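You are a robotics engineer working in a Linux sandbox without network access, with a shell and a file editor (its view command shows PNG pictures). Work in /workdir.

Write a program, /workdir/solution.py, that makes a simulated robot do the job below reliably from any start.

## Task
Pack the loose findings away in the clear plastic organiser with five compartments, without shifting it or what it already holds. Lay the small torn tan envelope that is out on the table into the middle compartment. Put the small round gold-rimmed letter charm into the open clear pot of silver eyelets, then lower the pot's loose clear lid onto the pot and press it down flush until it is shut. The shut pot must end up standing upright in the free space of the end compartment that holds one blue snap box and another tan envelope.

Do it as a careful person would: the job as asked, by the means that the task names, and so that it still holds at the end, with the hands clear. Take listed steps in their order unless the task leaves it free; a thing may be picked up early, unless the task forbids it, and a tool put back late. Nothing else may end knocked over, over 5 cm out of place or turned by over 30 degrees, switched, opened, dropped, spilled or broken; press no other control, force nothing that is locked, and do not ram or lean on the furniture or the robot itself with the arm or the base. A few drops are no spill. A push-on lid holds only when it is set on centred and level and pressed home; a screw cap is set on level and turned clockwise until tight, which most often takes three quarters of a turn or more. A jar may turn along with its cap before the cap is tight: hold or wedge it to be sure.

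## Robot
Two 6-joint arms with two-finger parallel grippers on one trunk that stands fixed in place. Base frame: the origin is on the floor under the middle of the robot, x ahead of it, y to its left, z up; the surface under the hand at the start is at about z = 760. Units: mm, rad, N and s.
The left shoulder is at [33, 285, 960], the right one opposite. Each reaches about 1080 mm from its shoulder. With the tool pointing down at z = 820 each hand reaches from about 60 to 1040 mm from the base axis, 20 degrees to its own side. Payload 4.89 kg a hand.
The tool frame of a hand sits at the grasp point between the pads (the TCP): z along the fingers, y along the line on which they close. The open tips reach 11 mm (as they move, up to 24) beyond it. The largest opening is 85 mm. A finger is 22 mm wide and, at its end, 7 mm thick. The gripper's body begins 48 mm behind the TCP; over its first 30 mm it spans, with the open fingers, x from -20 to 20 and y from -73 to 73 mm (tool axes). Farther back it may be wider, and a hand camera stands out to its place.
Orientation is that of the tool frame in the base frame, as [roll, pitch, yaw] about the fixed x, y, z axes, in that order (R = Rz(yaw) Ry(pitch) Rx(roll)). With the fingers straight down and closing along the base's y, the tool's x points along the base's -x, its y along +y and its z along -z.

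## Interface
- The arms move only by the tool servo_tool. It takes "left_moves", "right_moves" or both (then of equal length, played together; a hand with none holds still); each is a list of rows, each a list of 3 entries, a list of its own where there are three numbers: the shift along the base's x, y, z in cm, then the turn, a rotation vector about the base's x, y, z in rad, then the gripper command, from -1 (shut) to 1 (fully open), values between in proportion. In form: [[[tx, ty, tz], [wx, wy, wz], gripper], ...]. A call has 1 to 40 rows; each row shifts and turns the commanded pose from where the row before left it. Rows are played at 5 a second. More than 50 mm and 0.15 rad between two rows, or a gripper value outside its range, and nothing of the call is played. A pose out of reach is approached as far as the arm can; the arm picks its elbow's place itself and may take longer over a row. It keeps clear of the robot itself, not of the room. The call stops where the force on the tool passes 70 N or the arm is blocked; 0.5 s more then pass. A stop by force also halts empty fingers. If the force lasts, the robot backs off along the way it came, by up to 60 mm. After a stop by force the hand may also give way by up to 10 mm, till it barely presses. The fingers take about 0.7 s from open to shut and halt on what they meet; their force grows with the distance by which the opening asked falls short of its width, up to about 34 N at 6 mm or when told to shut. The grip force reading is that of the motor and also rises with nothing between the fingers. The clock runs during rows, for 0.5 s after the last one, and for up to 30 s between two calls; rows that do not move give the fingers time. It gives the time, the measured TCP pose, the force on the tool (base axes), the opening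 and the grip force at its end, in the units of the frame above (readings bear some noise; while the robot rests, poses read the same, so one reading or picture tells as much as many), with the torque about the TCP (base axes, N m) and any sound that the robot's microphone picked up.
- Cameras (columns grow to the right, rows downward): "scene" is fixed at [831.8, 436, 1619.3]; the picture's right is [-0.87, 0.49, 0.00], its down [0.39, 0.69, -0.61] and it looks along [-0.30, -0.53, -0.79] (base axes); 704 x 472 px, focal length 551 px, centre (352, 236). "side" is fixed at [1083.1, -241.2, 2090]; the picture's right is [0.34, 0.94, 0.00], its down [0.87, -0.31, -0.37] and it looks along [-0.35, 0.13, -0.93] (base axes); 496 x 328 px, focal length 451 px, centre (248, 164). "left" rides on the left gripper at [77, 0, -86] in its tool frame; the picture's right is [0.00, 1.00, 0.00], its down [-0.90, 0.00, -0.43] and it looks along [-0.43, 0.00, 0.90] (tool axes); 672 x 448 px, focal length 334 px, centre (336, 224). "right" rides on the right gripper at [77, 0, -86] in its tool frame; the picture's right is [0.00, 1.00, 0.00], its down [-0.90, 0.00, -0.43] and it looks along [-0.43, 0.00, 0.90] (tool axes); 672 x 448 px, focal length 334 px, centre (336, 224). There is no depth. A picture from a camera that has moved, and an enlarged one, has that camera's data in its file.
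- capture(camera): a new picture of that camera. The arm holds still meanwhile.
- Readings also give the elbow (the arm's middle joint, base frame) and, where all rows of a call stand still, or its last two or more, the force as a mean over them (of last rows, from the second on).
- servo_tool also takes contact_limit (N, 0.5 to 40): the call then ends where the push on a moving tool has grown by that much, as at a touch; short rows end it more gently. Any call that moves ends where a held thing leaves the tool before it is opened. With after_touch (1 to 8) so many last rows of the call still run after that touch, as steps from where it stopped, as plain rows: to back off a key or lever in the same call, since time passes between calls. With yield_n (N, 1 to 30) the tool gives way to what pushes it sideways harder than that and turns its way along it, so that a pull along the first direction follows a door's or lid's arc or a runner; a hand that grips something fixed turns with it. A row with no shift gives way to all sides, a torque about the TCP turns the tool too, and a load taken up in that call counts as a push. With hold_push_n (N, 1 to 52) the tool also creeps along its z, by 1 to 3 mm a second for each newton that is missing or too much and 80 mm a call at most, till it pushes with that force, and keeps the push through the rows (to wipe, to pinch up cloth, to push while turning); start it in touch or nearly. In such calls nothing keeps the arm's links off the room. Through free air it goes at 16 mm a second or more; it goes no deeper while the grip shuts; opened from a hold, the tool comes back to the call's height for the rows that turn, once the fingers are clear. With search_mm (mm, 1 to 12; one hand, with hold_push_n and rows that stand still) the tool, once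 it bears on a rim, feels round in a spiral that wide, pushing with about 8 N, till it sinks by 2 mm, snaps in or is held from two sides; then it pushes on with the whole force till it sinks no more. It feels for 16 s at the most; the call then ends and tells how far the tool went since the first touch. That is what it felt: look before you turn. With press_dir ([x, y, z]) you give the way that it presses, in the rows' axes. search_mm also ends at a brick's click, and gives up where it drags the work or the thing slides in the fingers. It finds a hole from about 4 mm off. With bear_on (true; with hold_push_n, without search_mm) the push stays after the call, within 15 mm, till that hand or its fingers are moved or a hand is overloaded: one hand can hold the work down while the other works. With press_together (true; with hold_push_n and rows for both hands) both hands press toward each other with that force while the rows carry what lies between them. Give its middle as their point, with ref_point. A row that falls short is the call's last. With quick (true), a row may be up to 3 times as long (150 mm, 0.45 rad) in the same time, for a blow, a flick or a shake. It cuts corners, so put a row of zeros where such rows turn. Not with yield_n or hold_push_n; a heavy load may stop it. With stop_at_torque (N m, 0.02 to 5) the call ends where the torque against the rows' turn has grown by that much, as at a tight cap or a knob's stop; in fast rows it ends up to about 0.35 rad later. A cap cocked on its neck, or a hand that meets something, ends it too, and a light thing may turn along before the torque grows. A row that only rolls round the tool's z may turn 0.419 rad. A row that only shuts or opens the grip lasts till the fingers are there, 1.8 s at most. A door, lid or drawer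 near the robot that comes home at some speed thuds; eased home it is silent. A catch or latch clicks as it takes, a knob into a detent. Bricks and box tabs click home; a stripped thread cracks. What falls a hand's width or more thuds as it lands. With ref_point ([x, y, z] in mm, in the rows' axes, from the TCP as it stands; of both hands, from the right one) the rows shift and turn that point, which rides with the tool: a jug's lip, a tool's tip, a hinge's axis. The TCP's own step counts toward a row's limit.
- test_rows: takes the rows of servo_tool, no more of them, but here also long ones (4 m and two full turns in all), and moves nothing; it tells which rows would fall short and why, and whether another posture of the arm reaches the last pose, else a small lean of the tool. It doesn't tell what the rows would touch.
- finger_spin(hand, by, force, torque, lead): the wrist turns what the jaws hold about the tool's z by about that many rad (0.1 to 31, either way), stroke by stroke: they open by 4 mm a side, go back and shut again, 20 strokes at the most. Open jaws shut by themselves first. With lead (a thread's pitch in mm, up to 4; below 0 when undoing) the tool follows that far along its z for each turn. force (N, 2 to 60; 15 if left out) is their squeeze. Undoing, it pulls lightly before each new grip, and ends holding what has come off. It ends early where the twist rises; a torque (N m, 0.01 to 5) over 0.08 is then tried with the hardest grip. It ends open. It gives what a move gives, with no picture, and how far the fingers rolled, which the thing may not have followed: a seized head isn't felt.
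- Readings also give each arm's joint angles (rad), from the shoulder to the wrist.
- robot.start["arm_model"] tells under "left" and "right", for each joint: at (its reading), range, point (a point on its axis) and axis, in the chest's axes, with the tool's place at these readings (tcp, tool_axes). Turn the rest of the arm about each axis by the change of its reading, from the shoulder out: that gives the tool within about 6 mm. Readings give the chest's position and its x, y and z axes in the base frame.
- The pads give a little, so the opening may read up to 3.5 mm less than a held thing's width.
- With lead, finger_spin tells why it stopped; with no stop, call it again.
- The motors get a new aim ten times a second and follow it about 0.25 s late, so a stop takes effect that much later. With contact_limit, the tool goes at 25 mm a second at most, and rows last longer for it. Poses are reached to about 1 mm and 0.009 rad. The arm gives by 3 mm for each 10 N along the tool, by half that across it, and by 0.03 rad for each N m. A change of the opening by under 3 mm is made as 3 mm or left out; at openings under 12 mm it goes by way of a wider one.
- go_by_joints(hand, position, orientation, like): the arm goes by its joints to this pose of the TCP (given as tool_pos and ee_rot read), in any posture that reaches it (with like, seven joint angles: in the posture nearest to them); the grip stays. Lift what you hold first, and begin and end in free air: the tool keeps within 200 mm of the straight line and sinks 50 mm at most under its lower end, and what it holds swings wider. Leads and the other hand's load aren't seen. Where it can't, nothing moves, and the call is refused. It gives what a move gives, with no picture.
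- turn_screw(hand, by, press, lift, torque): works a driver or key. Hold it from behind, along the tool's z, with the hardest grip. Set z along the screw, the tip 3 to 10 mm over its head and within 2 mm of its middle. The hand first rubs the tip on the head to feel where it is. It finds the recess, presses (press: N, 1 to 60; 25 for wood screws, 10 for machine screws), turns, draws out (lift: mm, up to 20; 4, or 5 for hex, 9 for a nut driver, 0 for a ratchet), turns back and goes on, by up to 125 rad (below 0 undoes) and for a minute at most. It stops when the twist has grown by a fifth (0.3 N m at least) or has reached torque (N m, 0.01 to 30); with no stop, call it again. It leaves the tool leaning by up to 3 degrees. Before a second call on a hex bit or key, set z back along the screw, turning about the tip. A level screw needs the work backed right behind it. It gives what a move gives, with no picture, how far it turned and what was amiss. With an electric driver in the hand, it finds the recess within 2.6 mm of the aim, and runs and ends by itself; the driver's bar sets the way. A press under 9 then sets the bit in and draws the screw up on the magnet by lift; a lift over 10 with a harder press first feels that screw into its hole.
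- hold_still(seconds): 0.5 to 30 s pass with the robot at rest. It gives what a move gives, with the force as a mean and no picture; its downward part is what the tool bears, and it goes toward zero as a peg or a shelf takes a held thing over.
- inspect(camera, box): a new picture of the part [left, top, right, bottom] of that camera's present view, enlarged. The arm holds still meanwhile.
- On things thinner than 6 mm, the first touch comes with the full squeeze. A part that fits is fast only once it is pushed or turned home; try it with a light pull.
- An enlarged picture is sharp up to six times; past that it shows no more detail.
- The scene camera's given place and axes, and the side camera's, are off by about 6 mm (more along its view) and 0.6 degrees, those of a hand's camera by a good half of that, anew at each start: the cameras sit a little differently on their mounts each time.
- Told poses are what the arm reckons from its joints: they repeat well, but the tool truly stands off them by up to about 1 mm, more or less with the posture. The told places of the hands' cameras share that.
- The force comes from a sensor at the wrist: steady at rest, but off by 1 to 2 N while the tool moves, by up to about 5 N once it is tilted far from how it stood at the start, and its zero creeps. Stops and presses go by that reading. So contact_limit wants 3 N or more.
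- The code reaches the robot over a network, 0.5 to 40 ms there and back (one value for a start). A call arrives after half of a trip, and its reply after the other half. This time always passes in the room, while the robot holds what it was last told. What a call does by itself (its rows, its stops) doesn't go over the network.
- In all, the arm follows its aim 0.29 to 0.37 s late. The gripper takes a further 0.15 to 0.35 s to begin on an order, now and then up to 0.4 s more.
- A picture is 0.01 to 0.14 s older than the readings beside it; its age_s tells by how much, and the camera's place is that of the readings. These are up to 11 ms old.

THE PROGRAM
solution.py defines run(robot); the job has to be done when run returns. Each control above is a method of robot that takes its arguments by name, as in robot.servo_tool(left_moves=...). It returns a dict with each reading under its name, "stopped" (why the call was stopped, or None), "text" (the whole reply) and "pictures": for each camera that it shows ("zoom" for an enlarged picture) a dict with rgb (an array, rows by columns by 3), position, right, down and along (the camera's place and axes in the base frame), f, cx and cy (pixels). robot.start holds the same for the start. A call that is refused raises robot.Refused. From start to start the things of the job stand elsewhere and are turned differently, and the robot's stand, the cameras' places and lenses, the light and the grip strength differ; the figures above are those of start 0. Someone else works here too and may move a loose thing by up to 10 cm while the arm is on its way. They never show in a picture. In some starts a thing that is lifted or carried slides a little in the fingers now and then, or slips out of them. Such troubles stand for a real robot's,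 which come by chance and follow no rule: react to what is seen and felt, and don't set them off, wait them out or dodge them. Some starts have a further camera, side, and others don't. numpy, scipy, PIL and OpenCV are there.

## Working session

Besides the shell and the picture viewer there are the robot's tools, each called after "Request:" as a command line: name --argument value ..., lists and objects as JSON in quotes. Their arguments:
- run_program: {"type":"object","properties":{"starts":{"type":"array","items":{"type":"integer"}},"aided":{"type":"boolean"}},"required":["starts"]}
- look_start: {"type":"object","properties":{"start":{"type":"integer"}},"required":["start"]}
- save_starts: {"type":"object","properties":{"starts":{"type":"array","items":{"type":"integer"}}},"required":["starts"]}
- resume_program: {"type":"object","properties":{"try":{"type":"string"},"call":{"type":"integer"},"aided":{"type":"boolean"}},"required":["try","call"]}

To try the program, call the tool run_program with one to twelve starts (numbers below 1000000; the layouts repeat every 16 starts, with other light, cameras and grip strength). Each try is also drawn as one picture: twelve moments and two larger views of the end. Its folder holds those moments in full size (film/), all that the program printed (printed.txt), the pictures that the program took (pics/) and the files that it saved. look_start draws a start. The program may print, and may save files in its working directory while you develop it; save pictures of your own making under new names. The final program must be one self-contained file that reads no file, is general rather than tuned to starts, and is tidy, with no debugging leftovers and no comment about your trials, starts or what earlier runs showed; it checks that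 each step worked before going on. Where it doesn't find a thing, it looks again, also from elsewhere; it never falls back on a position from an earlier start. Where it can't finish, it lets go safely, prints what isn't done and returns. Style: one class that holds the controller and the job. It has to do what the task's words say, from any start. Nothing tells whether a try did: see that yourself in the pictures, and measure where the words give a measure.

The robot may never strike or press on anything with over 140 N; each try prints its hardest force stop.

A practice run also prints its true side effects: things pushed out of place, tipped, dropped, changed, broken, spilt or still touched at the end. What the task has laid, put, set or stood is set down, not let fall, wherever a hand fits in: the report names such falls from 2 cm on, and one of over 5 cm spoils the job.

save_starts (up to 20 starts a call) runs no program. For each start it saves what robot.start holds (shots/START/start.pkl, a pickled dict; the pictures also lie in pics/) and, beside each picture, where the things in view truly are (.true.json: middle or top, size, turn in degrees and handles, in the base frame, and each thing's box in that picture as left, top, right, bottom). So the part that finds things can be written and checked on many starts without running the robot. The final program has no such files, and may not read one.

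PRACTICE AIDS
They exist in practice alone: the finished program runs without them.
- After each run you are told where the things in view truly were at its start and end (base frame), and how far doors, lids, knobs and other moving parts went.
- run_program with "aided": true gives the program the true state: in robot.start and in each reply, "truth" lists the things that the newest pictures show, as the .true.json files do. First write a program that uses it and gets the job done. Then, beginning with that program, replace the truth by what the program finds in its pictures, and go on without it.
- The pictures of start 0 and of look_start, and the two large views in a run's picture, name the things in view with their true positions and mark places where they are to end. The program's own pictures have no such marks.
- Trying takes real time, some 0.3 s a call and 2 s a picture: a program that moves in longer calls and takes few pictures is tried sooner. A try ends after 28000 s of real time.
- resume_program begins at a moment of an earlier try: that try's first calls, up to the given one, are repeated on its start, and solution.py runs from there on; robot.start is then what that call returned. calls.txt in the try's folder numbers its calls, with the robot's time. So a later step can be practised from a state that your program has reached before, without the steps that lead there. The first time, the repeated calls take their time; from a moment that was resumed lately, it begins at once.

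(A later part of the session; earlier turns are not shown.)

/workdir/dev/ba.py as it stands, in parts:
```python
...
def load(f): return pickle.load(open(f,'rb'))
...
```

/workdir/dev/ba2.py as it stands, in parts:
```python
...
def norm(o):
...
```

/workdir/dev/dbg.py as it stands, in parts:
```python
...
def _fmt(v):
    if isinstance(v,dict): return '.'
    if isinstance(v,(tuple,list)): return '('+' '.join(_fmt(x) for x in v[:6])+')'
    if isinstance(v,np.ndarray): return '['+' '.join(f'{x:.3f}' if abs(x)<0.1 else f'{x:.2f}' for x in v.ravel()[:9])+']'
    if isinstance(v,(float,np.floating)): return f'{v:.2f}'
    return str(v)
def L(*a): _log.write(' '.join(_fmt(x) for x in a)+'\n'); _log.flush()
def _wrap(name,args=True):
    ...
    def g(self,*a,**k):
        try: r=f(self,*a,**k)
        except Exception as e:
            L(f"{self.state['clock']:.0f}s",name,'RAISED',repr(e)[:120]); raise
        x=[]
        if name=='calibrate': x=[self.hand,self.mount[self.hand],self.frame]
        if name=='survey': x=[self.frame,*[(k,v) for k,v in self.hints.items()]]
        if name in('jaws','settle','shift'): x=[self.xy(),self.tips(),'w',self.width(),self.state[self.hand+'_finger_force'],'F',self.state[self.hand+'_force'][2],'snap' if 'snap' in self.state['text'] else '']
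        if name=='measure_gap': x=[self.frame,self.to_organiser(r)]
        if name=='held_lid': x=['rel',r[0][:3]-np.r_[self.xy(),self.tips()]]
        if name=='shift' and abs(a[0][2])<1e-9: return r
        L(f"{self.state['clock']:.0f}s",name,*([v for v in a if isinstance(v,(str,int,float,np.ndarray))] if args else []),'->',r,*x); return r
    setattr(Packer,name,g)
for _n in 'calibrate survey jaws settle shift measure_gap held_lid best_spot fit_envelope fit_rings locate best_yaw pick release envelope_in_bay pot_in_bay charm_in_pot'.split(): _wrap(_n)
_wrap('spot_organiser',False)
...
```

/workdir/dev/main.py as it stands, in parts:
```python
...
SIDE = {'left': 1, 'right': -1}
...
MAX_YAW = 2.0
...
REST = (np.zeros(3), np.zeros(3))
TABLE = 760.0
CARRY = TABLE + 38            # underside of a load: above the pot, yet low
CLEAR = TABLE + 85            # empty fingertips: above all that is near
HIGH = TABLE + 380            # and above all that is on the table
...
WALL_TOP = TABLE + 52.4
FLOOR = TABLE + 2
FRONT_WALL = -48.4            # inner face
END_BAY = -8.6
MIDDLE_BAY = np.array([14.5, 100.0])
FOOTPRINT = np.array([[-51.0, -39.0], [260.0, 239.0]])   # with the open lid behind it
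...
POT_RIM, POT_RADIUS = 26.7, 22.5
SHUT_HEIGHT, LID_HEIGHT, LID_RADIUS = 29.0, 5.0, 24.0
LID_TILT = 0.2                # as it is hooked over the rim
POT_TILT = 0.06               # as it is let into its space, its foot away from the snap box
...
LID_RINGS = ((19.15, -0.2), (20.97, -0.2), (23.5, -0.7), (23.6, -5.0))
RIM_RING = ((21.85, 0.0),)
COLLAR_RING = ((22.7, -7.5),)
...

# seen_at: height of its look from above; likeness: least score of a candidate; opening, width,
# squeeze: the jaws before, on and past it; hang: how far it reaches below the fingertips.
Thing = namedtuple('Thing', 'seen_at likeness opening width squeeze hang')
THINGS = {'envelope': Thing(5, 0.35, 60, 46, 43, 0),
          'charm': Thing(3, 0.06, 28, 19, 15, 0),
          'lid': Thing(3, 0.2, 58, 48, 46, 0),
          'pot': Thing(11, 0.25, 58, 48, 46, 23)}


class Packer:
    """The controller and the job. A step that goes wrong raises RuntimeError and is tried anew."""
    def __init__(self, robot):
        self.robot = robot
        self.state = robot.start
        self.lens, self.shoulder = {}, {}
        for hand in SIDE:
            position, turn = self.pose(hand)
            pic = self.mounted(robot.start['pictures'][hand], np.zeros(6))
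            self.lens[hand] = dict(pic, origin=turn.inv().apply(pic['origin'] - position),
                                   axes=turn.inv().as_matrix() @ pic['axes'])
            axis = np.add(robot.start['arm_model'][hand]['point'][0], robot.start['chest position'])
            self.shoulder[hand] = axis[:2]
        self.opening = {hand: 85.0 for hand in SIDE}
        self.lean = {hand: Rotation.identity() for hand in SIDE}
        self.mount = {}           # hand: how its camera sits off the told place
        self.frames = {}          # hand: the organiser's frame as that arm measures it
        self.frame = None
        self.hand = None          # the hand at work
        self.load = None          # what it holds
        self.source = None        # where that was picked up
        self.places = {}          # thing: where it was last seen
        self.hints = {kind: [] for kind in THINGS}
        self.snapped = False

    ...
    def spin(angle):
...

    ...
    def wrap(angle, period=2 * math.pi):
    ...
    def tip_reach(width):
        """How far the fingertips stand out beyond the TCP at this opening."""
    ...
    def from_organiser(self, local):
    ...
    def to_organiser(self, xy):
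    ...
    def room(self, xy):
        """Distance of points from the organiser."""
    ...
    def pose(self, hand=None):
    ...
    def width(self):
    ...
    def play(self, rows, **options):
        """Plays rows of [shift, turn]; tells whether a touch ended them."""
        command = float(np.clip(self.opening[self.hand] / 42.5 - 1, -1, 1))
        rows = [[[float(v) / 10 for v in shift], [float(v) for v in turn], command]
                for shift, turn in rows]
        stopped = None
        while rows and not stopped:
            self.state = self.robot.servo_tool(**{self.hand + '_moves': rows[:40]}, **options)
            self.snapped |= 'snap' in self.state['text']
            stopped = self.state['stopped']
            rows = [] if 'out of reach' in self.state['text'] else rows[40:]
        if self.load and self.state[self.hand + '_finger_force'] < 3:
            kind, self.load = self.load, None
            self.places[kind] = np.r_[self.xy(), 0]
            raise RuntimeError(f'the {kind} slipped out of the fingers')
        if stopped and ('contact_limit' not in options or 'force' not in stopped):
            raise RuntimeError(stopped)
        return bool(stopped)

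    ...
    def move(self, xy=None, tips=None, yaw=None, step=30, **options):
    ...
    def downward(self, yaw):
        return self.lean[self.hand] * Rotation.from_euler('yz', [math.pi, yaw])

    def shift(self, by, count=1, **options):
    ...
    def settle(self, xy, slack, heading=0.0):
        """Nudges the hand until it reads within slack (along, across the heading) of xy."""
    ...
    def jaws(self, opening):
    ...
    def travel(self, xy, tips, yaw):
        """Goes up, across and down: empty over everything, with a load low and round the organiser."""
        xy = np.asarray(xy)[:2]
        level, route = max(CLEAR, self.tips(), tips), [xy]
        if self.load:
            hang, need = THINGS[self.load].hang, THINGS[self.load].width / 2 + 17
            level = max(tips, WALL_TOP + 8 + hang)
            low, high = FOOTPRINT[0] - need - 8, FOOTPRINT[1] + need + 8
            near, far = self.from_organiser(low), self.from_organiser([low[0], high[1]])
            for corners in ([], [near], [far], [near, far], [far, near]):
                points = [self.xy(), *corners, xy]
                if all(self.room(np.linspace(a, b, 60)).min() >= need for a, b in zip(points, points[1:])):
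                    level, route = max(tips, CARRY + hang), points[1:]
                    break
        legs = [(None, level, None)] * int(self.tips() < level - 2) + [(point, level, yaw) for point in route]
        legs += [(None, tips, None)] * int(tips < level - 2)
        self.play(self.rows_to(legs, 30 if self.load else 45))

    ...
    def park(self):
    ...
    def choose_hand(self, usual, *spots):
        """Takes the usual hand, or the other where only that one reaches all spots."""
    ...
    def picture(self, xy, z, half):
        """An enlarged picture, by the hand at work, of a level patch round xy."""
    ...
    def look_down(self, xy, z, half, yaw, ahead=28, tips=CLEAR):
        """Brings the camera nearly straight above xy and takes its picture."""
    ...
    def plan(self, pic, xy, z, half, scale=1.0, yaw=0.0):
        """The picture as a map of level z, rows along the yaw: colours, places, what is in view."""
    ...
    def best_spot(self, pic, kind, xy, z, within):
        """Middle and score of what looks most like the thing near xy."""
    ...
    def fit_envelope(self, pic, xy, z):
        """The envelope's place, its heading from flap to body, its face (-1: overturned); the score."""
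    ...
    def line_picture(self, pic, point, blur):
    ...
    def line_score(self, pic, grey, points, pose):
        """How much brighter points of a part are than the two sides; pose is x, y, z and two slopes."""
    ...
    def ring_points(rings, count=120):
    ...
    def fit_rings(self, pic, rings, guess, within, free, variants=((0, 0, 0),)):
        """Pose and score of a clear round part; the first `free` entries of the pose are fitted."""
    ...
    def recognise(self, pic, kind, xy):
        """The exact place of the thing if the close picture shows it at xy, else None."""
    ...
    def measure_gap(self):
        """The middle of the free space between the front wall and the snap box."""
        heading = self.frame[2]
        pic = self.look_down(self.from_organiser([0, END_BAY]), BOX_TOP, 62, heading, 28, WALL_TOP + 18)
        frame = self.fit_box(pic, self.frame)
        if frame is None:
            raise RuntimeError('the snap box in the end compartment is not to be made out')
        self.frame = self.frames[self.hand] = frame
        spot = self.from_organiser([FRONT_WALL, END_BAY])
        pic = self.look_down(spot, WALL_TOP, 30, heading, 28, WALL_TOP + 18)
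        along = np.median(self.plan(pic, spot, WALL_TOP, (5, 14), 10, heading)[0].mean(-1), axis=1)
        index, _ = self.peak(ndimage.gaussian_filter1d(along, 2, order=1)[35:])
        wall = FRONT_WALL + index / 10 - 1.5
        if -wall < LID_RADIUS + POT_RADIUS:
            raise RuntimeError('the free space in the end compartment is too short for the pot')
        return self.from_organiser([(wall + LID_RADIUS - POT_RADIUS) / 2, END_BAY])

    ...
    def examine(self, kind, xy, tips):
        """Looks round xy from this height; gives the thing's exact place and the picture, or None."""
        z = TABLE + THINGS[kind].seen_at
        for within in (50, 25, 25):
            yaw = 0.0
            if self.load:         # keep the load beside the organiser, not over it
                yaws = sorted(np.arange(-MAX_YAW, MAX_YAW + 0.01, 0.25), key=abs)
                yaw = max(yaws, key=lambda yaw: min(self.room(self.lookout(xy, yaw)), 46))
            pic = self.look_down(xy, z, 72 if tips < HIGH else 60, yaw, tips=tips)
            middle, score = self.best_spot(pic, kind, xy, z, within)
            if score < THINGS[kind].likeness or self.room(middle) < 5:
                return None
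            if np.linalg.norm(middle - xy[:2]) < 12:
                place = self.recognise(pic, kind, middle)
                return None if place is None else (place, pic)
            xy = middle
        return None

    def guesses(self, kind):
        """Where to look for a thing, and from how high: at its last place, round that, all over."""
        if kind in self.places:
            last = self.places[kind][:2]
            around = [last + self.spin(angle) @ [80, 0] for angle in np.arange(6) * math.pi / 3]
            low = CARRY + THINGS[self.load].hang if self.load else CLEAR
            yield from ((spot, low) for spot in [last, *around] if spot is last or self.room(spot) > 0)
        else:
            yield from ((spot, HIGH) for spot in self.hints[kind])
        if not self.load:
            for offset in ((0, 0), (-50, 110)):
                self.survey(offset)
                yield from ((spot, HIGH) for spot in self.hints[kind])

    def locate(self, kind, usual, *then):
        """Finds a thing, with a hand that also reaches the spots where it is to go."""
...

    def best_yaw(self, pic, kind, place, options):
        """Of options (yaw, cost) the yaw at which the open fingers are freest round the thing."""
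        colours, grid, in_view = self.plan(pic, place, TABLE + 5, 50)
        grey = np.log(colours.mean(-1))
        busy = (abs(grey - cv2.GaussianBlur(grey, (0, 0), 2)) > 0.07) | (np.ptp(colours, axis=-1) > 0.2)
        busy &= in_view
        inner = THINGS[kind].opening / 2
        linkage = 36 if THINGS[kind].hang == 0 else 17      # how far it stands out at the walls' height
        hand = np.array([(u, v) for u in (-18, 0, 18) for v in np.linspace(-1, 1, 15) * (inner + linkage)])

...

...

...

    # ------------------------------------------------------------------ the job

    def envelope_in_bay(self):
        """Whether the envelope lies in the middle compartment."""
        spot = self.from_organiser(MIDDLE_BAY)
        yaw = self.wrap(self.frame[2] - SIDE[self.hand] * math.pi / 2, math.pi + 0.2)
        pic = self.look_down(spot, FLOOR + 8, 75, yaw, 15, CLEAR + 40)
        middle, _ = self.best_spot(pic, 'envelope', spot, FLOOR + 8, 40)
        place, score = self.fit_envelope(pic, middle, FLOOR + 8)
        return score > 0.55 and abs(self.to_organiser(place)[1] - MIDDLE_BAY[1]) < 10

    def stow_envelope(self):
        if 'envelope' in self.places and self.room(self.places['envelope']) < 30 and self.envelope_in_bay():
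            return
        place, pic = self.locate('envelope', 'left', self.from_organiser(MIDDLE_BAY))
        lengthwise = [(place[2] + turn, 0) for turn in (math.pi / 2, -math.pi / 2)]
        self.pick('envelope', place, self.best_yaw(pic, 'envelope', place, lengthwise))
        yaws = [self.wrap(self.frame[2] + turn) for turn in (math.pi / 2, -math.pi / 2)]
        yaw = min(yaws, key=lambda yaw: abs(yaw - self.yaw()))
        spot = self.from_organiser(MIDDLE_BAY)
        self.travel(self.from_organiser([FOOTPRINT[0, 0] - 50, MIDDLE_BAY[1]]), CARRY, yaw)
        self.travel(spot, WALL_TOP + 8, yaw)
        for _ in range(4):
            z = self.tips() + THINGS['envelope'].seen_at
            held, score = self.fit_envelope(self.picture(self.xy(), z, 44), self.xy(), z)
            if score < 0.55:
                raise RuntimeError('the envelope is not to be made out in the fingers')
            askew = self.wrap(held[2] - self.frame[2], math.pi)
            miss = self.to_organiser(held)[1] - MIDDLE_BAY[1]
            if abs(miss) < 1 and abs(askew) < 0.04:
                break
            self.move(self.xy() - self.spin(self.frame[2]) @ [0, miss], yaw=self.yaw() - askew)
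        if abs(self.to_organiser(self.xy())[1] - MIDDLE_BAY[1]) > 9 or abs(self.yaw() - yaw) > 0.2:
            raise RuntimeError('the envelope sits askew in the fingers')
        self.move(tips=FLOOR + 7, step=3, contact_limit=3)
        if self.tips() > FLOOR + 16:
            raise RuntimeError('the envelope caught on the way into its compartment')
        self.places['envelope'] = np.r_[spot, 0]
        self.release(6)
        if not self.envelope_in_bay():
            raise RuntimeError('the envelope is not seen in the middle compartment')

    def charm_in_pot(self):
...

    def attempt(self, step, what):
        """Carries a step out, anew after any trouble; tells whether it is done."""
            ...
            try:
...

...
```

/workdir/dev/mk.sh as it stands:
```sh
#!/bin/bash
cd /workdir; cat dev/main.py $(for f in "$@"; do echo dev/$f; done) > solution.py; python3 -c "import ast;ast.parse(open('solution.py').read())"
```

```bash
cd /workdir && python3 - <<'E'
s=open('dev/main.py').read()
def rep(a,b,new):
    global s
    i=s.index(a); j=s.index(b,i) if b else len(s); s=s[:i]+new+s[j:]
def sub(a,b):
    global s
    assert s.count(a)==1,(s.count(a),a); s=s.replace(a,b)
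sub("""            pic = self.look_down(xy, z, 72 if tips < HIGH else 60, yaw, tips=tips)
            middle, score = self.best_spot(pic, kind, xy, z, within)
""","""            middle, score = self.best_spot(self.look_down(xy, z, within + 30, yaw, tips=tips), kind, xy, z, within)
""")
sub("""                place = self.recognise(pic, kind, middle)
""","""                pic = self.picture(middle, z, 48)
                place = self.recognise(pic, kind, middle)
""")
sub("""# seen_at: height of its look from above; likeness: least score of a candidate; opening, width,
# squeeze: the jaws before, on and past it; hang: how far it reaches below the fingertips.
Thing = namedtuple('Thing', 'seen_at likeness opening width squeeze hang')
THINGS = {'envelope': Thing(5, 0.35, 60, 46, 43, 0),
          'charm': Thing(3, 0.06, 28, 19, 15, 0),
          'lid': Thing(3, 0.2, 58, 48, 46, 0),
          'pot': Thing(11, 0.25, 58, 48, 46, 23)}
""","""# seen_at: height of its look from above; likeness: least score of a candidate.
Look = namedtuple('Look', 'seen_at likeness')
THINGS = {'envelope': Look(5, 0.35), 'charm': Look(3, 0.06), 'lid': Look(3, 0.2), 'pot': Look(11, 0.25)}

# The jaws before, on and past the thing, and how far it reaches below the fingertips.
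Grip = namedtuple('Grip', 'kind opening width squeeze hang')
ENVELOPE_ENDS = Grip('envelope', 60, 46, 43, 0)
ENVELOPE_SIDES = Grip('envelope', 44, 29, 26, 0)
CHARM_RIM = Grip('charm', 28, 19, 15, 0)
LID_RIM = Grip('lid', 58, 48, 46, 0)
POT_TOP = Grip('pot', 58, 48, 46, 20)
""")
sub("self.load = None          # what it holds","self.load = None          # its grip on what it holds")
sub("kind, self.load = self.load, None","kind, self.load = self.load.kind, None")
sub("THINGS[self.load].hang, THINGS[self.load].width / 2 + 17","self.load.hang, self.load.width / 2 + 17")
sub("low = CARRY + THINGS[self.load].hang if","low = CARRY + self.load.hang if")

rep("    def best_yaw(","    # ------------------------------------------------------------------ the job",'''    def best_yaw(self, pic, grip, place, options):
        """Of options (yaw, cost) the yaw at which the open fingers are freest round the thing."""
        colours, grid, in_view = self.plan(pic, place, TABLE + 5, 50)
        grey = np.log(colours.mean(-1))
        busy = (abs(grey - cv2.GaussianBlur(grey, (0, 0), 2)) > 0.07) | (np.ptp(colours, axis=-1) > 0.2)
        busy &= in_view
        inner = grip.opening / 2
        linkage = 17 if grip.hang else 36         # how far it stands out at the height of the walls
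        hand = np.array([(u, v) for u in (-18, 0, 18) for v in np.linspace(-1, 1, 15) * (inner + linkage)])

        def cost(option):
            yaw, extra = option
            u, v = abs(np.moveaxis((grid - place[:2]) @ self.spin(yaw), -1, 0))
            under = busy[(u < 14) & (v > inner + 1) & (v < inner + 15)].mean()
            walls = np.maximum(6 - self.room(place[:2] + hand @ self.spin(yaw).T), 0).sum()
            return extra + 0.05 * abs(yaw) + 3 * under + walls

        options = [(self.wrap(yaw), extra) for yaw, extra in options]
        return min((option for option in options if abs(option[0]) <= MAX_YAW), key=cost)[0]

    def pick(self, grip, xy, yaw):
        """Pinches a thing, a flat one with the fingertips at the table, and lifts it."""
        sink = self.tip_reach(grip.width) - self.tip_reach(grip.opening)
        self.jaws(grip.opening)
        self.travel(xy, CLEAR, yaw)
        self.move(xy, WALL_TOP + 6)
        if np.linalg.norm(self.xy() - xy[:2]) > 2.5:
            raise RuntimeError(f'the {grip.kind} is out of reach')
        if self.move(xy, TABLE + (grip.hang + sink if grip.hang else 4), step=5, contact_limit=4):
            raise RuntimeError(f'the fingers met something on the way down to the {grip.kind}')
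        if not grip.hang:
            if not self.shift([0, 0, -10], 10, contact_limit=3) or self.tips() > TABLE + 2.8:
                raise RuntimeError(f'no bare table was felt beside the {grip.kind}')
            self.shift([0, 0, sink - 0.3])
        self.source = (np.array(xy[:2]), self.tips() - sink, yaw)
        self.jaws(grip.squeeze)
        if abs(self.width() - grip.width) > 2.5 or self.state[self.hand + '_finger_force'] < 4:
            self.jaws(grip.opening)
            raise RuntimeError(f'the fingers missed the {grip.kind}')
        self.load = grip
        self.move(tips=CARRY + grip.hang, step=13)

    def release(self, extra=7):
        """Opens the fingers a little and rises straight up."""
        self.places[self.load.kind], self.load = self.xy(), None
        self.jaws(self.width() + extra)
        self.move(tips=max(self.tips(), CLEAR), step=20)
        self.lean = Rotation.identity()

    def let_go(self):
        """Puts a load back where it came from, and brings the hand up."""
        self.lean = Rotation.identity()
        if self.load:
            xy, tips, yaw = self.source
            self.travel(xy, CARRY + self.load.hang, yaw)
            self.move(xy, tips + 1, step=5, contact_limit=3)
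            self.release()
        elif self.hand:
            self.move(tips=max(self.tips(), CLEAR))

    def held_lid(self):
        """Pose of the lid in the fingers, with or without the pot, and the picture of it."""
        guess = np.r_[self.xy(), self.tips() + (SHUT_HEIGHT - self.load.hang if self.load.hang else LID_HEIGHT)]
        pic = self.picture(guess, guess[2], 36)
        lid, score = self.fit_rings(pic, LID_RINGS, guess, 4, 5)
        if score < 0.6:
            ahead = self.spin(self.yaw())[:, 0]
            variants = [(z, *ahead * slope) for z in (0, -3, -6) for slope in np.arange(-0.3, 0.31, 0.075)]
            lid, score = self.fit_rings(pic, LID_RINGS, guess, 7, 5, variants)
        if score < 0.4:
            raise RuntimeError('the lid is not to be made out in the fingers')
        return lid, pic

    def level_lid(self, slope=(0, 0)):
        """Leans the hand until the lid in it has this slope; gives its pose and the picture."""
        for _ in range(4):
            lid, pic = self.held_lid()
            excess = lid[3:] - slope
            if np.hypot(*excess) < 0.03:
                return lid, pic
            self.lean = Rotation.from_rotvec([-excess[1], excess[0], 0]) * self.lean
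            if self.lean.magnitude() > 0.25:
                break
            self.move()
        raise RuntimeError('the lid sits askew in the fingers')

    def bring_over_pot(self, yaw):
        """Carries the load to straight above the open pot, which may have been moved meanwhile."""
        pot = self.places['pot']
        for _ in range(3):
            self.travel(pot, CARRY, yaw)
            rim = np.r_[pot[:2], TABLE + POT_RIM + 1]
            seen, score = self.fit_rings(self.picture(rim, rim[2], 40), RIM_RING, rim, 4, 2)
            if score > 0.3 and np.linalg.norm(seen[:2] - pot[:2]) < 3:
                return pot[:2]
            last, (pot, pic) = pot, self.locate('pot', self.hand)
            if np.linalg.norm(pot[:2] - last[:2]) < 1.5:
                self.travel(pot, CARRY, yaw)
                return pot[:2]
        raise RuntimeError('the pot does not stay where it was seen')

''')
sub("self.lean = {hand: Rotation.identity() for hand in SIDE}\n","self.lean = Rotation.identity()\n")
sub("return self.lean[self.hand] * Rotation","return self.lean * Rotation")

rep("    def envelope_in_bay(","    def attempt(",'''    def envelope_in_bay(self):
        """Whether the envelope lies in the middle compartment."""
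        spot = self.from_organiser(MIDDLE_BAY)
        yaw = self.wrap(self.frame[2] - SIDE[self.hand] * math.pi / 2, math.pi + 0.2)
        pic = self.look_down(spot, FLOOR + 8, 75, yaw, 15, CLEAR + 40)
        middle, _ = self.best_spot(pic, 'envelope', spot, FLOOR + 8, 45)
        place, score = self.fit_envelope(pic, middle, FLOOR + 8)
        return score > 0.55 and abs(self.to_organiser(place)[1] - MIDDLE_BAY[1]) < 12

    def stow_envelope(self):
        if 'envelope' in self.places and self.room(self.places['envelope']) < 30 and self.envelope_in_bay():
            return
        spot = self.from_organiser(MIDDLE_BAY)
        place, pic = self.locate('envelope', 'left', spot)
        if place[3] > 0:
            grip, aim, square = ENVELOPE_ENDS, place[:2], place[2] + math.pi / 2
        else:
            grip, aim, square = ENVELOPE_SIDES, place[:2] + self.spin(place[2]) @ [7, 0], place[2]
        self.pick(grip, aim, self.best_yaw(pic, grip, aim, [(square, 0), (square + math.pi, 0)]))
        yaws = [self.wrap(self.frame[2] + turn) for turn in (math.pi / 2, -math.pi / 2)]
        yaw = min(yaws, key=lambda yaw: abs(yaw - self.yaw()))
        self.travel(self.from_organiser([FOOTPRINT[0, 0] - 50, MIDDLE_BAY[1]]), CARRY, yaw)
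        z = self.tips() + THINGS['envelope'].seen_at
        held, score = self.fit_envelope(self.picture(self.xy(), z, 44), self.xy(), z)
        askew = self.wrap(held[2] - self.frame[2], math.pi / 2)
        aside = self.to_organiser(held)[1] - self.to_organiser(self.xy())[1]
        if score < 0.55 or abs(aside) > 9 or abs(askew) > 0.2:
            raise RuntimeError('the envelope sits askew in the fingers')
        aim = self.from_organiser(MIDDLE_BAY - [0, aside])
        self.travel(aim, WALL_TOP + 5, self.yaw() - askew)
        self.move(aim, FLOOR + 6, step=5, contact_limit=3)
        if self.tips() > FLOOR + 16:
            raise RuntimeError('the envelope caught on the way into its compartment')
        self.release(6)
        if not self.envelope_in_bay():
            raise RuntimeError('the envelope is not seen in the middle compartment')

    def charm_in_pot(self):
        pot, pic = self.locate('pot', 'right')
        return self.best_spot(pic, 'charm', pot, TABLE + 14, 15)[1] > 0.2

    def drop_in_charm(self):
        if self.charm_in_pot():
            return
        place, pic = self.locate('charm', 'right', self.places['pot'])
        anyway = [(yaw, 0) for yaw in np.arange(-1.6, 1.61, 0.2)]
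        self.pick(CHARM_RIM, place, self.best_yaw(pic, CHARM_RIM, place, anyway))
        pot = self.bring_over_pot(self.yaw())
        self.move(pot, self.source[1] + POT_RIM + 2, step=5, contact_limit=3)
        self.release(4)
        if not self.charm_in_pot():
            raise RuntimeError('the charm is not seen in the pot')

    def seat_lid(self, yaw):
        """Hooks the tilted lid over the rim and draws the pot along, which centres it; then presses."""
        pot = self.bring_over_pot(yaw)
        lid, _ = self.level_lid()
        rim = self.source[1] + POT_RIM
        ahead = np.r_[self.spin(self.yaw())[:, 0], 0]
        tilt, still = LID_TILT * np.cross(ahead, [0, 0, 1]), np.zeros(3)
        edge = np.r_[lid[:2], self.tips()] - POT_RADIUS * ahead - self.pose()[0]
        way = np.r_[pot - lid[:2], rim + 3 - self.tips()] - 2.5 * ahead
        self.play([(way / 3, tilt / 3)] * 3 + [REST], ref_point=edge.tolist())
        self.shift([0, 0, -6.5], 5, contact_limit=3)
        self.play([([0, 0, 0.7], still)] + [(1.5 * ahead, still)] * 3 + [(0.4 * ahead, -tilt / 5)] * 5 + [REST],
                  ref_point=Rotation.from_rotvec(tilt).apply(edge).tolist())
        if not self.shift([0, 0, -5], 5, contact_limit=4) or self.tips() > rim - 0.6:
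            raise RuntimeError('the lid does not go onto the pot')
        self.places['pot'] = self.xy()
        self.release()

    def press_lid(self, pot):
        """Presses on the middle of the lid with the shut fingers until it snaps."""
        self.jaws(0)
        self.travel(pot, TABLE + SHUT_HEIGHT + 12, 0)
        if not self.shift([0, 0, -17], 10, contact_limit=4):
            self.move(tips=CLEAR)
            raise RuntimeError('the pot is no longer under the fingers')
        for force in (18, 28):
            if not self.snapped:
                self.play([REST] * 12, hold_push_n=force)
        self.move(tips=CLEAR)

    def shut_pot(self):
        pot, pic = self.locate('pot', 'right')
        if math.isnan(pot[2]):
            self.snapped = False
            place, lid_pic = self.locate('lid', 'right', pot)
            across_tab = [(place[2] + back + turn, abs(turn) + 0.2 * back)
                          for back in (0, math.pi) for turn in (0, -0.2, 0.2, -0.4, 0.4)]
            self.pick(LID_RIM, place, self.best_yaw(lid_pic, LID_RIM, place, across_tab))
            anyway = [(yaw, 0.1 * abs(yaw - self.frame[2])) for yaw in np.arange(-1.6, 1.61, 0.2)]
            self.seat_lid(self.best_yaw(pic, POT_TOP, pot, anyway))
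            pot, _ = self.locate('pot', 'right')
            if math.isnan(pot[2]):
                raise RuntimeError('the lid is not seen on the pot')
        if not self.snapped:
            self.press_lid(pot)

    def pot_in_bay(self):
        """Whether the shut pot stands upright on the floor of the end compartment."""
        top = np.r_[self.from_organiser([FRONT_WALL / 2, END_BAY]), FLOOR + SHUT_HEIGHT]
        lid, score = self.fit_rings(self.look_down(top, top[2], 40, self.frame[2], 10), LID_RINGS, top, 6, 5)
        return score > 0.4 and lid[2] < top[2] + 6 and np.hypot(*lid[3:]) < 0.1

    def stow_pot(self):
        if self.room(self.places.get('pot', np.zeros(2))) < 30 and self.pot_in_bay():
            return
        self.choose_hand('right', self.from_organiser([0, END_BAY]))
        spot = self.measure_gap()
        pot, pic = self.locate('pot', self.hand, spot)
        if math.isnan(pot[2]):
            raise RuntimeError('the pot is open')
        across_tab = [(pot[2] + back + turn, abs(turn) + back)
                      for back in (0, math.pi) for turn in (0, -0.2, 0.2, -0.4, 0.4)]
        self.pick(POT_TOP, pot, self.best_yaw(pic, POT_TOP, pot, across_tab))
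        yaw = self.wrap(self.frame[2] + self.yaw() - pot[2])      # with the tab over the snap box
        if abs(yaw) > MAX_YAW:
            self.source = (*self.source[:2], self.yaw() - math.copysign(1.6, self.wrap(pot[2] - self.frame[2])))
            raise RuntimeError('the pot has to be turned and gripped anew')
        self.travel(self.from_organiser([FOOTPRINT[0, 0] - 50, END_BAY]), CARRY + POT_TOP.hang, yaw)
        slope = -POT_TILT * self.spin(self.frame[2])[:, 0]
        self.lean = Rotation.from_rotvec([slope[1], -slope[0], 0])
        self.move()
        lid, pic = self.level_lid(slope)
        if self.line_score(pic, self.line_picture(pic, lid, 0.2), self.ring_points(COLLAR_RING), lid) < 0.2:
            raise RuntimeError('the lid came off the pot')
        aim, hang = self.xy() + spot - lid[:2], self.tips() + SHUT_HEIGHT - lid[2]
        self.travel(aim, WALL_TOP + 8 + hang, yaw)
        if self.move(aim, WALL_TOP + 2.5, step=5, contact_limit=3):
            self.shift([0, 0, 1.5])
        lid, _ = self.level_lid(slope)
        self.settle(self.xy() + spot - lid[:2], np.array([0.4, 1.2]), self.frame[2])
        if self.tips() > WALL_TOP + 10:
            raise RuntimeError('the pot caught on the way into its compartment')
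        self.release(6)
        if not self.pot_in_bay():
            raise RuntimeError('the pot is not seen standing in the end compartment')

''')
sub("return self.from_organiser([(wall + LID_RADIUS - POT_RADIUS) / 2, END_BAY])","return self.from_organiser([(wall + LID_RADIUS - POT_RADIUS + POT_TILT * SHUT_HEIGHT) / 2, END_BAY])")
sub("self.places[kind] = np.r_[self.xy(), 0]","self.places[kind] = self.xy()")
open('dev/main.py','w').write(s)

d=open('dev/dbg.py').read()
d=d.replace("if isinstance(v,(tuple,list))","if isinstance(v,Grip): return v.kind\n    if isinstance(v,(tuple,list))")
d=d.replace("'calibrate survey jaws","'bring_over_pot press_lid calibrate survey jaws")
d=d.replace("isinstance(v,(str,int,float,np.ndarray))","isinstance(v,(str,int,float,np.ndarray,Grip))")
d+='''
_ls=Packer.line_score
def _truth(robot,cams):
    T={}
    for c in cams:
        try: o=robot.capture(camera=c)
        except Exception: continue
        for t in o.get('truth',[]): T[t['name']]=t
    return T
def run(robot):
    aided='truth' in robot.start
    if aided: A=_truth(robot,('scene','side'))
    p=Packer(robot); p.run()
    if aided:
        p.travel(p.from_organiser([40,40]),1050,0); B=_truth(robot,('scene','side',p.hand)); p.park()
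        O=np.array(B['organiser fifth bay']['top']); out=[]
        for n,t in B.items():
            c=np.array(t.get('centre',t.get('top')))
            if n in('eyelet pot','eyelet pot lid','letter charm','torn envelope'): out.append(f"{n.split()[-1]} {(c-O).astype(int).tolist()} t{t.get('tilt')}")
            elif n in A:
                d=c-np.array(A[n].get('centre',A[n].get('top')))
                if abs(d).max()>=1: out.append(f"MOVED {n} {d.astype(int).tolist()}")
        L('END','; '.join(out))
'''
open('dev/dbg.py','w').write(d)
E
dev/mk.sh dbg.py; python3 -m pyflakes solution.py 2>&1 | head
```

```text
python3.13: No module named pyflakes
```

Request:
run_program --starts '[2,3,4]' --aided true

```text
start 2: the program ran to its end; ended at 287 s after 183 calls; force stops 0; side effects: none; picture: runs/024_start2/film.png
truly, at the start (base frame, mm): torn envelope middle [482.0, 39.0, 765.0], turned 165.0 degrees; organiser third bay top [748.0, 49.0, 762.0], turned -90.0 degrees; letter charm middle [437.0, -176.0, 761.0], turned 97.0 degrees; eyelet pot middle [415.0, -224.0, 773.0], turned 90.0 degrees; organiser fifth bay top [748.0, -59.0, 762.0], turned -90.0 degrees; eyelet dish middle [750.0, -480.0, 772.0], turned -90.0 degrees; brass button middle [686.0, 175.0, 774.0], turned -70.0 degrees; navy button middle [687.0, 161.0, 774.0], turned -70.0 degrees; gem jar lid middle [679.0, 103.0, 782.0], turned -90.0 degrees; green button middle [699.0, 182.0, 774.0], turned -70.0 degrees; purple gem jar middle [692.0, 103.0, 782.0], turned -90.0 degrees; maroon button middle [710.0, 182.0, 774.0], turned -70.0 degrees; setting mat middle [730.0, -285.0, 761.0], turned -88.0 degrees; cream button middle [711.0, 162.0, 774.0], turned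 -70.0 degrees; brad box middle [699.0, 162.0, 767.0], turned -90.0 degrees; black button middle [721.0, 182.0, 773.0], turned -70.0 degrees
truly, at the end (base frame, mm): torn envelope middle [735.0, 51.0, 769.0], turned 91.0 degrees; organiser third bay top [748.0, 49.0, 762.0], turned -90.0 degrees; letter charm middle [692.0, -61.0, 776.0], turned 110.0 degrees; eyelet pot middle [696.0, -59.0, 775.0], turned 90.0 degrees; organiser fifth bay top [748.0, -59.0, 762.0], turned -90.0 degrees; press lever middle [801.0, 540.0, 902.0], turned to -48.0 degrees (shut -48.0, open 1.0)
truly, parts that move: press lever turns from -48 (shut) to 1 (open) degrees: -48 at the start, -48 to -48 on the way, -48 at the end; yellow setter grip slides from 0 (shut) to 40 (open) mm: -0 at the start, -0 to -0 on the way, -0 at the end; organiser lid turns from 0 (shut) to 144 (open) degrees: 144.1 at the start, 144.1 to 144.2 on the way, 144.2 at the end; red setter grip slides from 0 (shut) to 40 (open) mm: -0 at the start, -0 to -0 on the way, -0 at the end; teal setter grip slides from 0 (shut) to 40 (open) mm: -0 at the start, -0 to -0 on the way, -0 at the end
lay the envelope into the middle compartment: the envelope slipped out of the fingers
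All is packed.

start 3: the program ran to its end; ended at 493 s after 330 calls; force stops 0; side effects: none; picture: runs/024_start3/film.png
truly, at the start (base frame, mm): torn envelope middle [685.0, 340.0, 765.0], turned -30.0 degrees; organiser third bay top [798.0, 149.0, 762.0], turned -90.0 degrees; letter charm middle [590.0, -232.0, 761.0], turned 22.0 degrees; eyelet pot middle [498.0, 41.0, 773.0], turned -109.0 degrees; organiser fifth bay top [798.0, 41.0, 762.0], turned -90.0 degrees; jet button middle [728.0, 283.0, 773.0], turned -70.0 degrees; brass button middle [736.0, 275.0, 774.0], turned -70.0 degrees; navy button middle [737.0, 261.0, 774.0], turned -70.0 degrees; green button middle [749.0, 282.0, 774.0], turned -70.0 degrees; gem jar lid middle [729.0, 203.0, 782.0], turned -90.0 degrees; maroon button middle [760.0, 281.0, 774.0], turned -70.0 degrees; cream button middle [761.0, 262.0, 774.0], turned -70.0 degrees; purple gem jar middle [742.0, 203.0, 782.0], turned -90.0 degrees; black button middle [771.0, 281.0, 773.0], turned -70.0 degrees; brad box middle [750.0, 262.0, 767.0], turned -90.0 degrees; topaz gem jar middle [762.0, 203.0, 782.0], turned -90.0 degrees
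truly, at the end (base frame, mm): torn envelope middle [786.0, 148.0, 769.0], turned -87.0 degrees; organiser third bay top [798.0, 149.0, 762.0], turned -90.0 degrees; letter charm middle [499.0, 43.0, 774.0], turned 32.0 degrees; eyelet pot middle [498.0, 41.0, 773.0], turned -109.0 degrees; organiser fifth bay top [798.0, 41.0, 762.0], turned -90.0 degrees
truly, parts that move: teal setter grip slides from 0 (shut) to 40 (open) mm: -0 at the start, -0 to -0 on the way, -0 at the end; yellow setter grip slides from 0 (shut) to 40 (open) mm: -0 at the start, -0 to -0 on the way, -0 at the end; organiser lid turns from 0 (shut) to 144 (open) degrees: 144.1 at the start, 144.1 to 144.1 on the way, 144.1 at the end; red setter grip slides from 0 (shut) to 40 (open) mm: -0 at the start, -0 to -0 on the way, -0 at the end
shut the pot: the fingers missed the lid
shut the pot: the fingers missed the lid
shut the pot: the fingers missed the lid
shut the pot: the fingers missed the lid
shut the pot: the fingers missed the lid
shut the pot: the fingers missed the lid
shut the pot: the fingers missed the lid
shut the pot: the fingers missed the lid
shut the pot: the fingers missed the lid
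shut the pot: the fingers missed the lid
shut the pot: the fingers missed the lid
shut the pot: the fingers missed the lid
Not done: shut the pot; stand the pot in the end compartment

start 4: the program ran to its end; ended at 1126 s after 706 calls; force stops 0; side effects: eyelet pot tipped; setter small was pushed out of place; setter medium was pushed out of place; setter large was pushed out of place; organiser lid was changed; picture: runs/024_start4/film.png
truly, at the start (base frame, mm): torn envelope middle [543.0, 198.0, 765.0], turned -150.0 degrees; organiser third bay top [748.0, 99.0, 762.0], turned -90.0 degrees; letter charm middle [610.0, -116.0, 761.0], turned 41.0 degrees; eyelet pot middle [535.0, -336.0, 773.0], turned 47.0 degrees; organiser fifth bay top [748.0, -9.0, 762.0], turned -90.0 degrees; black eyelet middle [734.0, -434.0, 770.0], turned -90.0 degrees; eyelet dish middle [750.0, -430.0, 772.0], turned -90.0 degrees; gem jar lid middle [679.0, 153.0, 782.0], turned -90.0 degrees; setting mat middle [730.0, -235.0, 761.0], turned -88.0 degrees; purple gem jar middle [692.0, 153.0, 782.0], turned -90.0 degrees; eyelet pot lid middle [553.0, 20.0, 762.0], turned -90.0 degrees; sorting dish middle [885.0, -430.0, 772.0], turned -90.0 degrees; topaz gem jar middle [712.0, 153.0, 782.0], turned -90.0 degrees; navy button middle [687.0, 211.0, 774.0], turned -70.0 degrees; brass button middle [686.0, 225.0, 774.0], turned -70.0 degrees; amber gem jar middle [732.0, 153.0, 782.0], turned -90.0 degrees
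truly, at the end (base frame, mm): torn envelope middle [717.0, 104.0, 769.0], turned -95.0 degrees; organiser third bay top [731.0, 103.0, 762.0], turned -94.0 degrees; letter charm middle [655.0, -4.0, 777.0], turned 87.0 degrees; eyelet pot middle [663.0, -5.0, 785.0], turned 83.0 degrees; organiser fifth bay top [723.0, -5.0, 762.0], turned -94.0 degrees
truly, parts that move: bead scale tare button slides from 0 (shut) to 2 (open) mm: -0 at the start, -0 to -0 on the way, -0 at the end; yellow setter grip slides from 0 (shut) to 40 (open) mm: -0 at the start, -0 to -0 on the way, -0 at the end; organiser lid turns from 0 (shut) to 144 (open) degrees: 144.1 at the start, 144.1 to 190 on the way, 190 at the end; red setter grip slides from 0 (shut) to 40 (open) mm: -0 at the start, -0 to -0 on the way, -0 at the end; teal setter grip slides from 0 (shut) to 40 (open) mm: -0 at the start, -0 to -0 on the way, -0 at the end
stand the pot in the end compartment: the lid sits askew in the fingers
stand the pot in the end compartment: the lid sits askew in the fingers
stand the pot in the end compartment: the pot is not seen standing in the end compartment
stand the pot in the end compartment: the pot is nowhere to be seen
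stand the pot in the end compartment: the pot is nowhere to be seen
stand the pot in the end compartment: the pot is nowhere to be seen
stand the pot in the end compartment: the pot is nowhere to be seen
stand the pot in the end compartment: the pot is nowhere to be seen
stand the pot in the end compartment: the pot is nowhere to be seen
stand the pot in the end compartment: the pot is nowhere to be seen
stand the pot in the end compartment: the pot is nowhere to be seen
stand the pot in the end compartment: the pot is nowhere to be seen
Not done: stand the pot in the end compartment
```

```bash
cd /workdir && cat > dev/lg.sh <<'E'
#!/bin/bash
# lg.sh run from to [extra-exclude]
awk -v a=$2 -v b=$3 '$1+0>=a && $1+0<=b' /workdir/runs/$1/log.txt | grep -vE "${4:-spot_organiser|best_spot|fit_rings}" | cut -c1-135
E
chmod +x dev/lg.sh; grep END runs/024_*/log.txt | cut -c1-400; awk '/locate lid/{p=1} p' runs/024_start3/log.txt | grep -vE "best_spot" | head -12 | cut -c1-130; echo; awk '/measure_gap/{p=1} p' runs/024_start4/log.txt | grep -vE "best_spot|spot_org" | head -64 | cut -c1-130
```

```text
runs/024_start2/log.txt:END envelope [-13, 110, 7] t6; charm [-56, -2, 14] t2; pot [-52, 0, 13] t0; lid [-50, 0, 26] t0
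runs/024_start3/log.txt:END envelope [-12, 107, 7] t0; charm [-299, 2, 12] t8; pot [-300, 0, 11] t0
runs/024_start4/log.txt:END envelope [-6, 109, 7] t0; MOVED organiser third bay [-17, 4, 0]; charm [-68, 1, 15] t86; pot [-60, 0, 23] t87; MOVED organiser fifth bay [-25, 4, 0]; lid [-73, 1, 27] t87
232s locate lid right [497.18 41.08 nan] -> ([600.25 70.12 0.035] .)
232s best_yaw lid [600.25 70.12 0.035] -> 0.03
234s jaws 58 -> None [649.70 70.50] 850.04 w 58.10 0.10 F 0.60 
242s shift 10 -> True [600.80 70.40] 760.24 w 58.10 0.30 F 0.40 
243s shift -> False [600.80 70.20] 761.74 w 58.10 0.10 F 0.00 
244s jaws 46 -> None [600.80 70.20] 760.04 w 47.90 3.00 F 1.10 
246s jaws 58 -> None [600.80 70.20] 762.11 w 58.40 0.10 F 0.30 
246s pick RAISED RuntimeError('the fingers missed the lid')
249s fit_rings [498.82 44.18 789.00] 13 3 -> ([498.62 39.28 789.29 0.000 0.000] 0.16)
249s fit_rings [498.82 44.18 786.70] 13 2 -> ([497.14 41.01 786.70 0.000 0.000] 0.97)
249s locate pot right -> ([497.14 41.01 nan] .)
251s fit_rings [601.26 69.95 765.00] 5 3 -> ([600.10 70.15 765.75 0.000 0.000] 0.88)

237s measure_gap -> [696.73 -9.38] [719.37 -0.95 -0.008] [-22.57 -8.60]
240s fit_rings [533.25 -338.43 789.00] 13 3 -> ([537.78 -336.35 789.38 0.000 0.000] 0.82)
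240s locate pot right [696.73 -9.38] -> ([537.78 -336.35 0.035] .)
240s best_yaw pot [537.78 -336.35 0.035] -> 0.03
243s jaws 58 -> None [586.60 -335.50] 849.51 w 57.50 0.10 F 0.10 
249s jaws 46 -> None [537.70 -336.60] 779.49 w 47.60 17.10 F 0.10 
252s pick pot [537.78 -336.35 0.035] 0.03 -> None
256s fit_rings [618.10 -8.60 827.39] 4 5 -> ([618.70 -9.34 826.55 0.013 -0.002] 0.60)
256s fit_rings [618.10 -8.60 827.39] 7 5 -> ([617.83 -9.38 827.26 -0.059 0.001] 0.82)
256s held_lid -> ([617.83 -9.38 827.26 -0.059 0.001] .) rel [-0.27 -0.78 8.87]
261s fit_rings [696.80 -8.80 823.89] 4 5 -> ([697.49 -9.63 822.93 0.005 0.003] 0.65)
261s held_lid -> ([697.49 -9.63 822.93 0.005 0.003] .) rel [0.69 -0.83 8.04]
263s fit_rings [696.60 -8.90 823.99] 4 5 -> ([695.71 -9.82 827.06 -0.040 0.002] 0.57)
263s fit_rings [696.60 -8.90 823.99] 7 5 -> ([696.28 -9.80 823.72 -0.13 -0.002] 0.89)
263s held_lid -> ([696.28 -9.80 823.72 -0.13 -0.002] .) rel [-0.32 -0.90 8.73]
266s fit_rings [696.70 -8.90 824.39] 4 5 -> ([697.69 -9.69 823.58 0.012 0.010] 0.66)
266s held_lid -> ([697.69 -9.69 823.58 0.012 0.010] .) rel [0.99 -0.79 8.19]
268s fit_rings [696.40 -9.10 823.89] 4 5 -> ([695.86 -9.86 825.25 -0.021 0.012] 0.51)
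268s fit_rings [696.40 -9.10 823.89] 7 5 -> ([695.58 -9.97 823.80 -0.14 -0.006] 0.89)
268s held_lid -> ([695.58 -9.97 823.80 -0.14 -0.006] .) rel [-0.82 -0.87 8.91]
280s jaws 54.60 -> None [537.50 -335.70] 782.81 w 54.70 0.10 F 0.30 
282s release -> None
288s measure_gap -> [694.52 -8.41] [717.22 -0.10 -0.013] [-22.59 -8.60]
290s fit_rings [532.63 -336.70 789.00] 13 3 -> ([537.22 -335.84 789.46 0.000 0.000] 0.81)
290s locate pot right [694.52 -8.41] -> ([537.22 -335.84 0.035] .)
290s best_yaw pot [537.22 -335.84 0.035] -> 0.03
292s jaws 58 -> None [586.20 -334.90] 845.34 w 58.10 0.00 F 0.00 
298s jaws 46 -> None [536.80 -335.70] 779.69 w 47.60 17.00 F 0.70 
300s pick pot [537.22 -335.84 0.035] 0.03 -> None
304s fit_rings [616.50 -7.60 827.09] 4 5 -> ([617.51 -8.51 826.07 0.016 -0.000] 0.59)
304s fit_rings [616.50 -7.60 827.09] 7 5 -> ([616.71 -8.48 826.73 -0.058 -0.004] 0.83)
304s held_lid -> ([616.71 -8.48 826.73 -0.058 -0.004] .) rel [0.21 -0.88 8.64]
309s fit_rings [694.10 -7.60 824.19] 4 5 -> ([695.47 -8.36 823.48 0.017 0.002] 0.64)
309s held_lid -> ([695.47 -8.36 823.48 0.017 0.002] .) rel [1.37 -0.76 8.29]
311s fit_rings [693.60 -7.90 824.09] 4 5 -> ([692.95 -8.66 827.09 -0.042 0.012] 0.55)
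311s fit_rings [693.60 -7.90 824.09] 7 5 -> ([693.39 -8.57 824.06 -0.14 0.004] 0.88)
311s held_lid -> ([693.39 -8.57 824.06 -0.14 0.004] .) rel [-0.21 -0.67 8.97]
314s fit_rings [694.20 -7.60 824.09] 4 5 -> ([695.26 -8.57 823.32 0.017 0.001] 0.64)
314s held_lid -> ([695.26 -8.57 823.32 0.017 0.001] .) rel [1.06 -0.97 8.23]
315s fit_rings [693.60 -7.80 824.29] 4 5 -> ([693.37 -8.38 825.82 -0.028 0.013] 0.52)
315s fit_rings [693.60 -7.80 824.29] 7 5 -> ([693.19 -8.58 824.15 -0.14 -0.001] 0.88)
315s held_lid -> ([693.19 -8.58 824.15 -0.14 -0.001] .) rel [-0.41 -0.78 8.86]
327s jaws 54.60 -> None [537.00 -335.20] 781.71 w 54.70 0.00 F 0.80 
329s release -> None
335s measure_gap -> [691.61 -6.81] [714.74 1.04 -0.032] [-22.87 -8.60]
338s fit_rings [532.61 -336.47 789.00] 13 3 -> ([537.56 -335.38 789.62 0.000 0.000] 0.82)
338s locate pot right [691.61 -6.81] -> ([537.56 -335.38 0.035] .)
338s best_yaw pot [537.56 -335.38 0.035] -> 0.03
340s jaws 58 -> None [585.80 -335.10] 845.14 w 58.10 0.20 F 0.20 
346s jaws 46 -> None [538.50 -335.50] 779.39 w 47.60 17.00 F 0.80 
348s pick pot [537.56 -335.38 0.035] 0.03 -> None
352s fit_rings [613.90 -4.40 826.69] 4 5 -> ([613.32 -4.86 826.30 0.006 -0.003] 0.58)
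352s fit_rings [613.90 -4.40 826.69] 7 5 -> ([612.58 -4.91 826.85 -0.067 0.002] 0.82)
352s held_lid -> ([612.58 -4.91 826.85 -0.067 0.002] .) rel [-1.32 -0.51 9.17]
358s fit_rings [692.70 -6.20 823.99] 4 5 -> ([692.12 -6.69 823.54 0.007 0.000] 0.64)
358s held_lid -> ([692.12 -6.69 823.54 0.007 0.000] .) rel [-0.58 -0.49 8.55]
360s fit_rings [692.90 -6.10 823.39] 4 5 -> ([690.86 -6.57 825.93 -0.024 0.001] 0.54)
360s fit_rings [692.90 -6.10 823.39] 7 5 -> ([691.12 -6.61 823.24 -0.12 0.004] 0.88)
360s held_lid -> ([691.12 -6.61 823.24 -0.12 0.004] .) rel [-1.78 -0.51 8.85]
363s fit_rings [692.40 -6.20 823.99] 4 5 -> ([691.47 -6.70 823.47 -0.059 0.006] 0.87)
363s held_lid -> ([691.47 -6.70 823.47 -0.059 0.006] .) rel [-0.93 -0.50 8.48]
363s settle [692.54 -6.31] [0.40 1.20] -0.03 -> None [692.40 -6.20] 814.99 w 47.60 17.50 F -0.50 
365s jaws 53.60 -> None [692.40 -6.10] 815.99 w 54.10 0.00 F -0.20 
366s release 6 -> None
```

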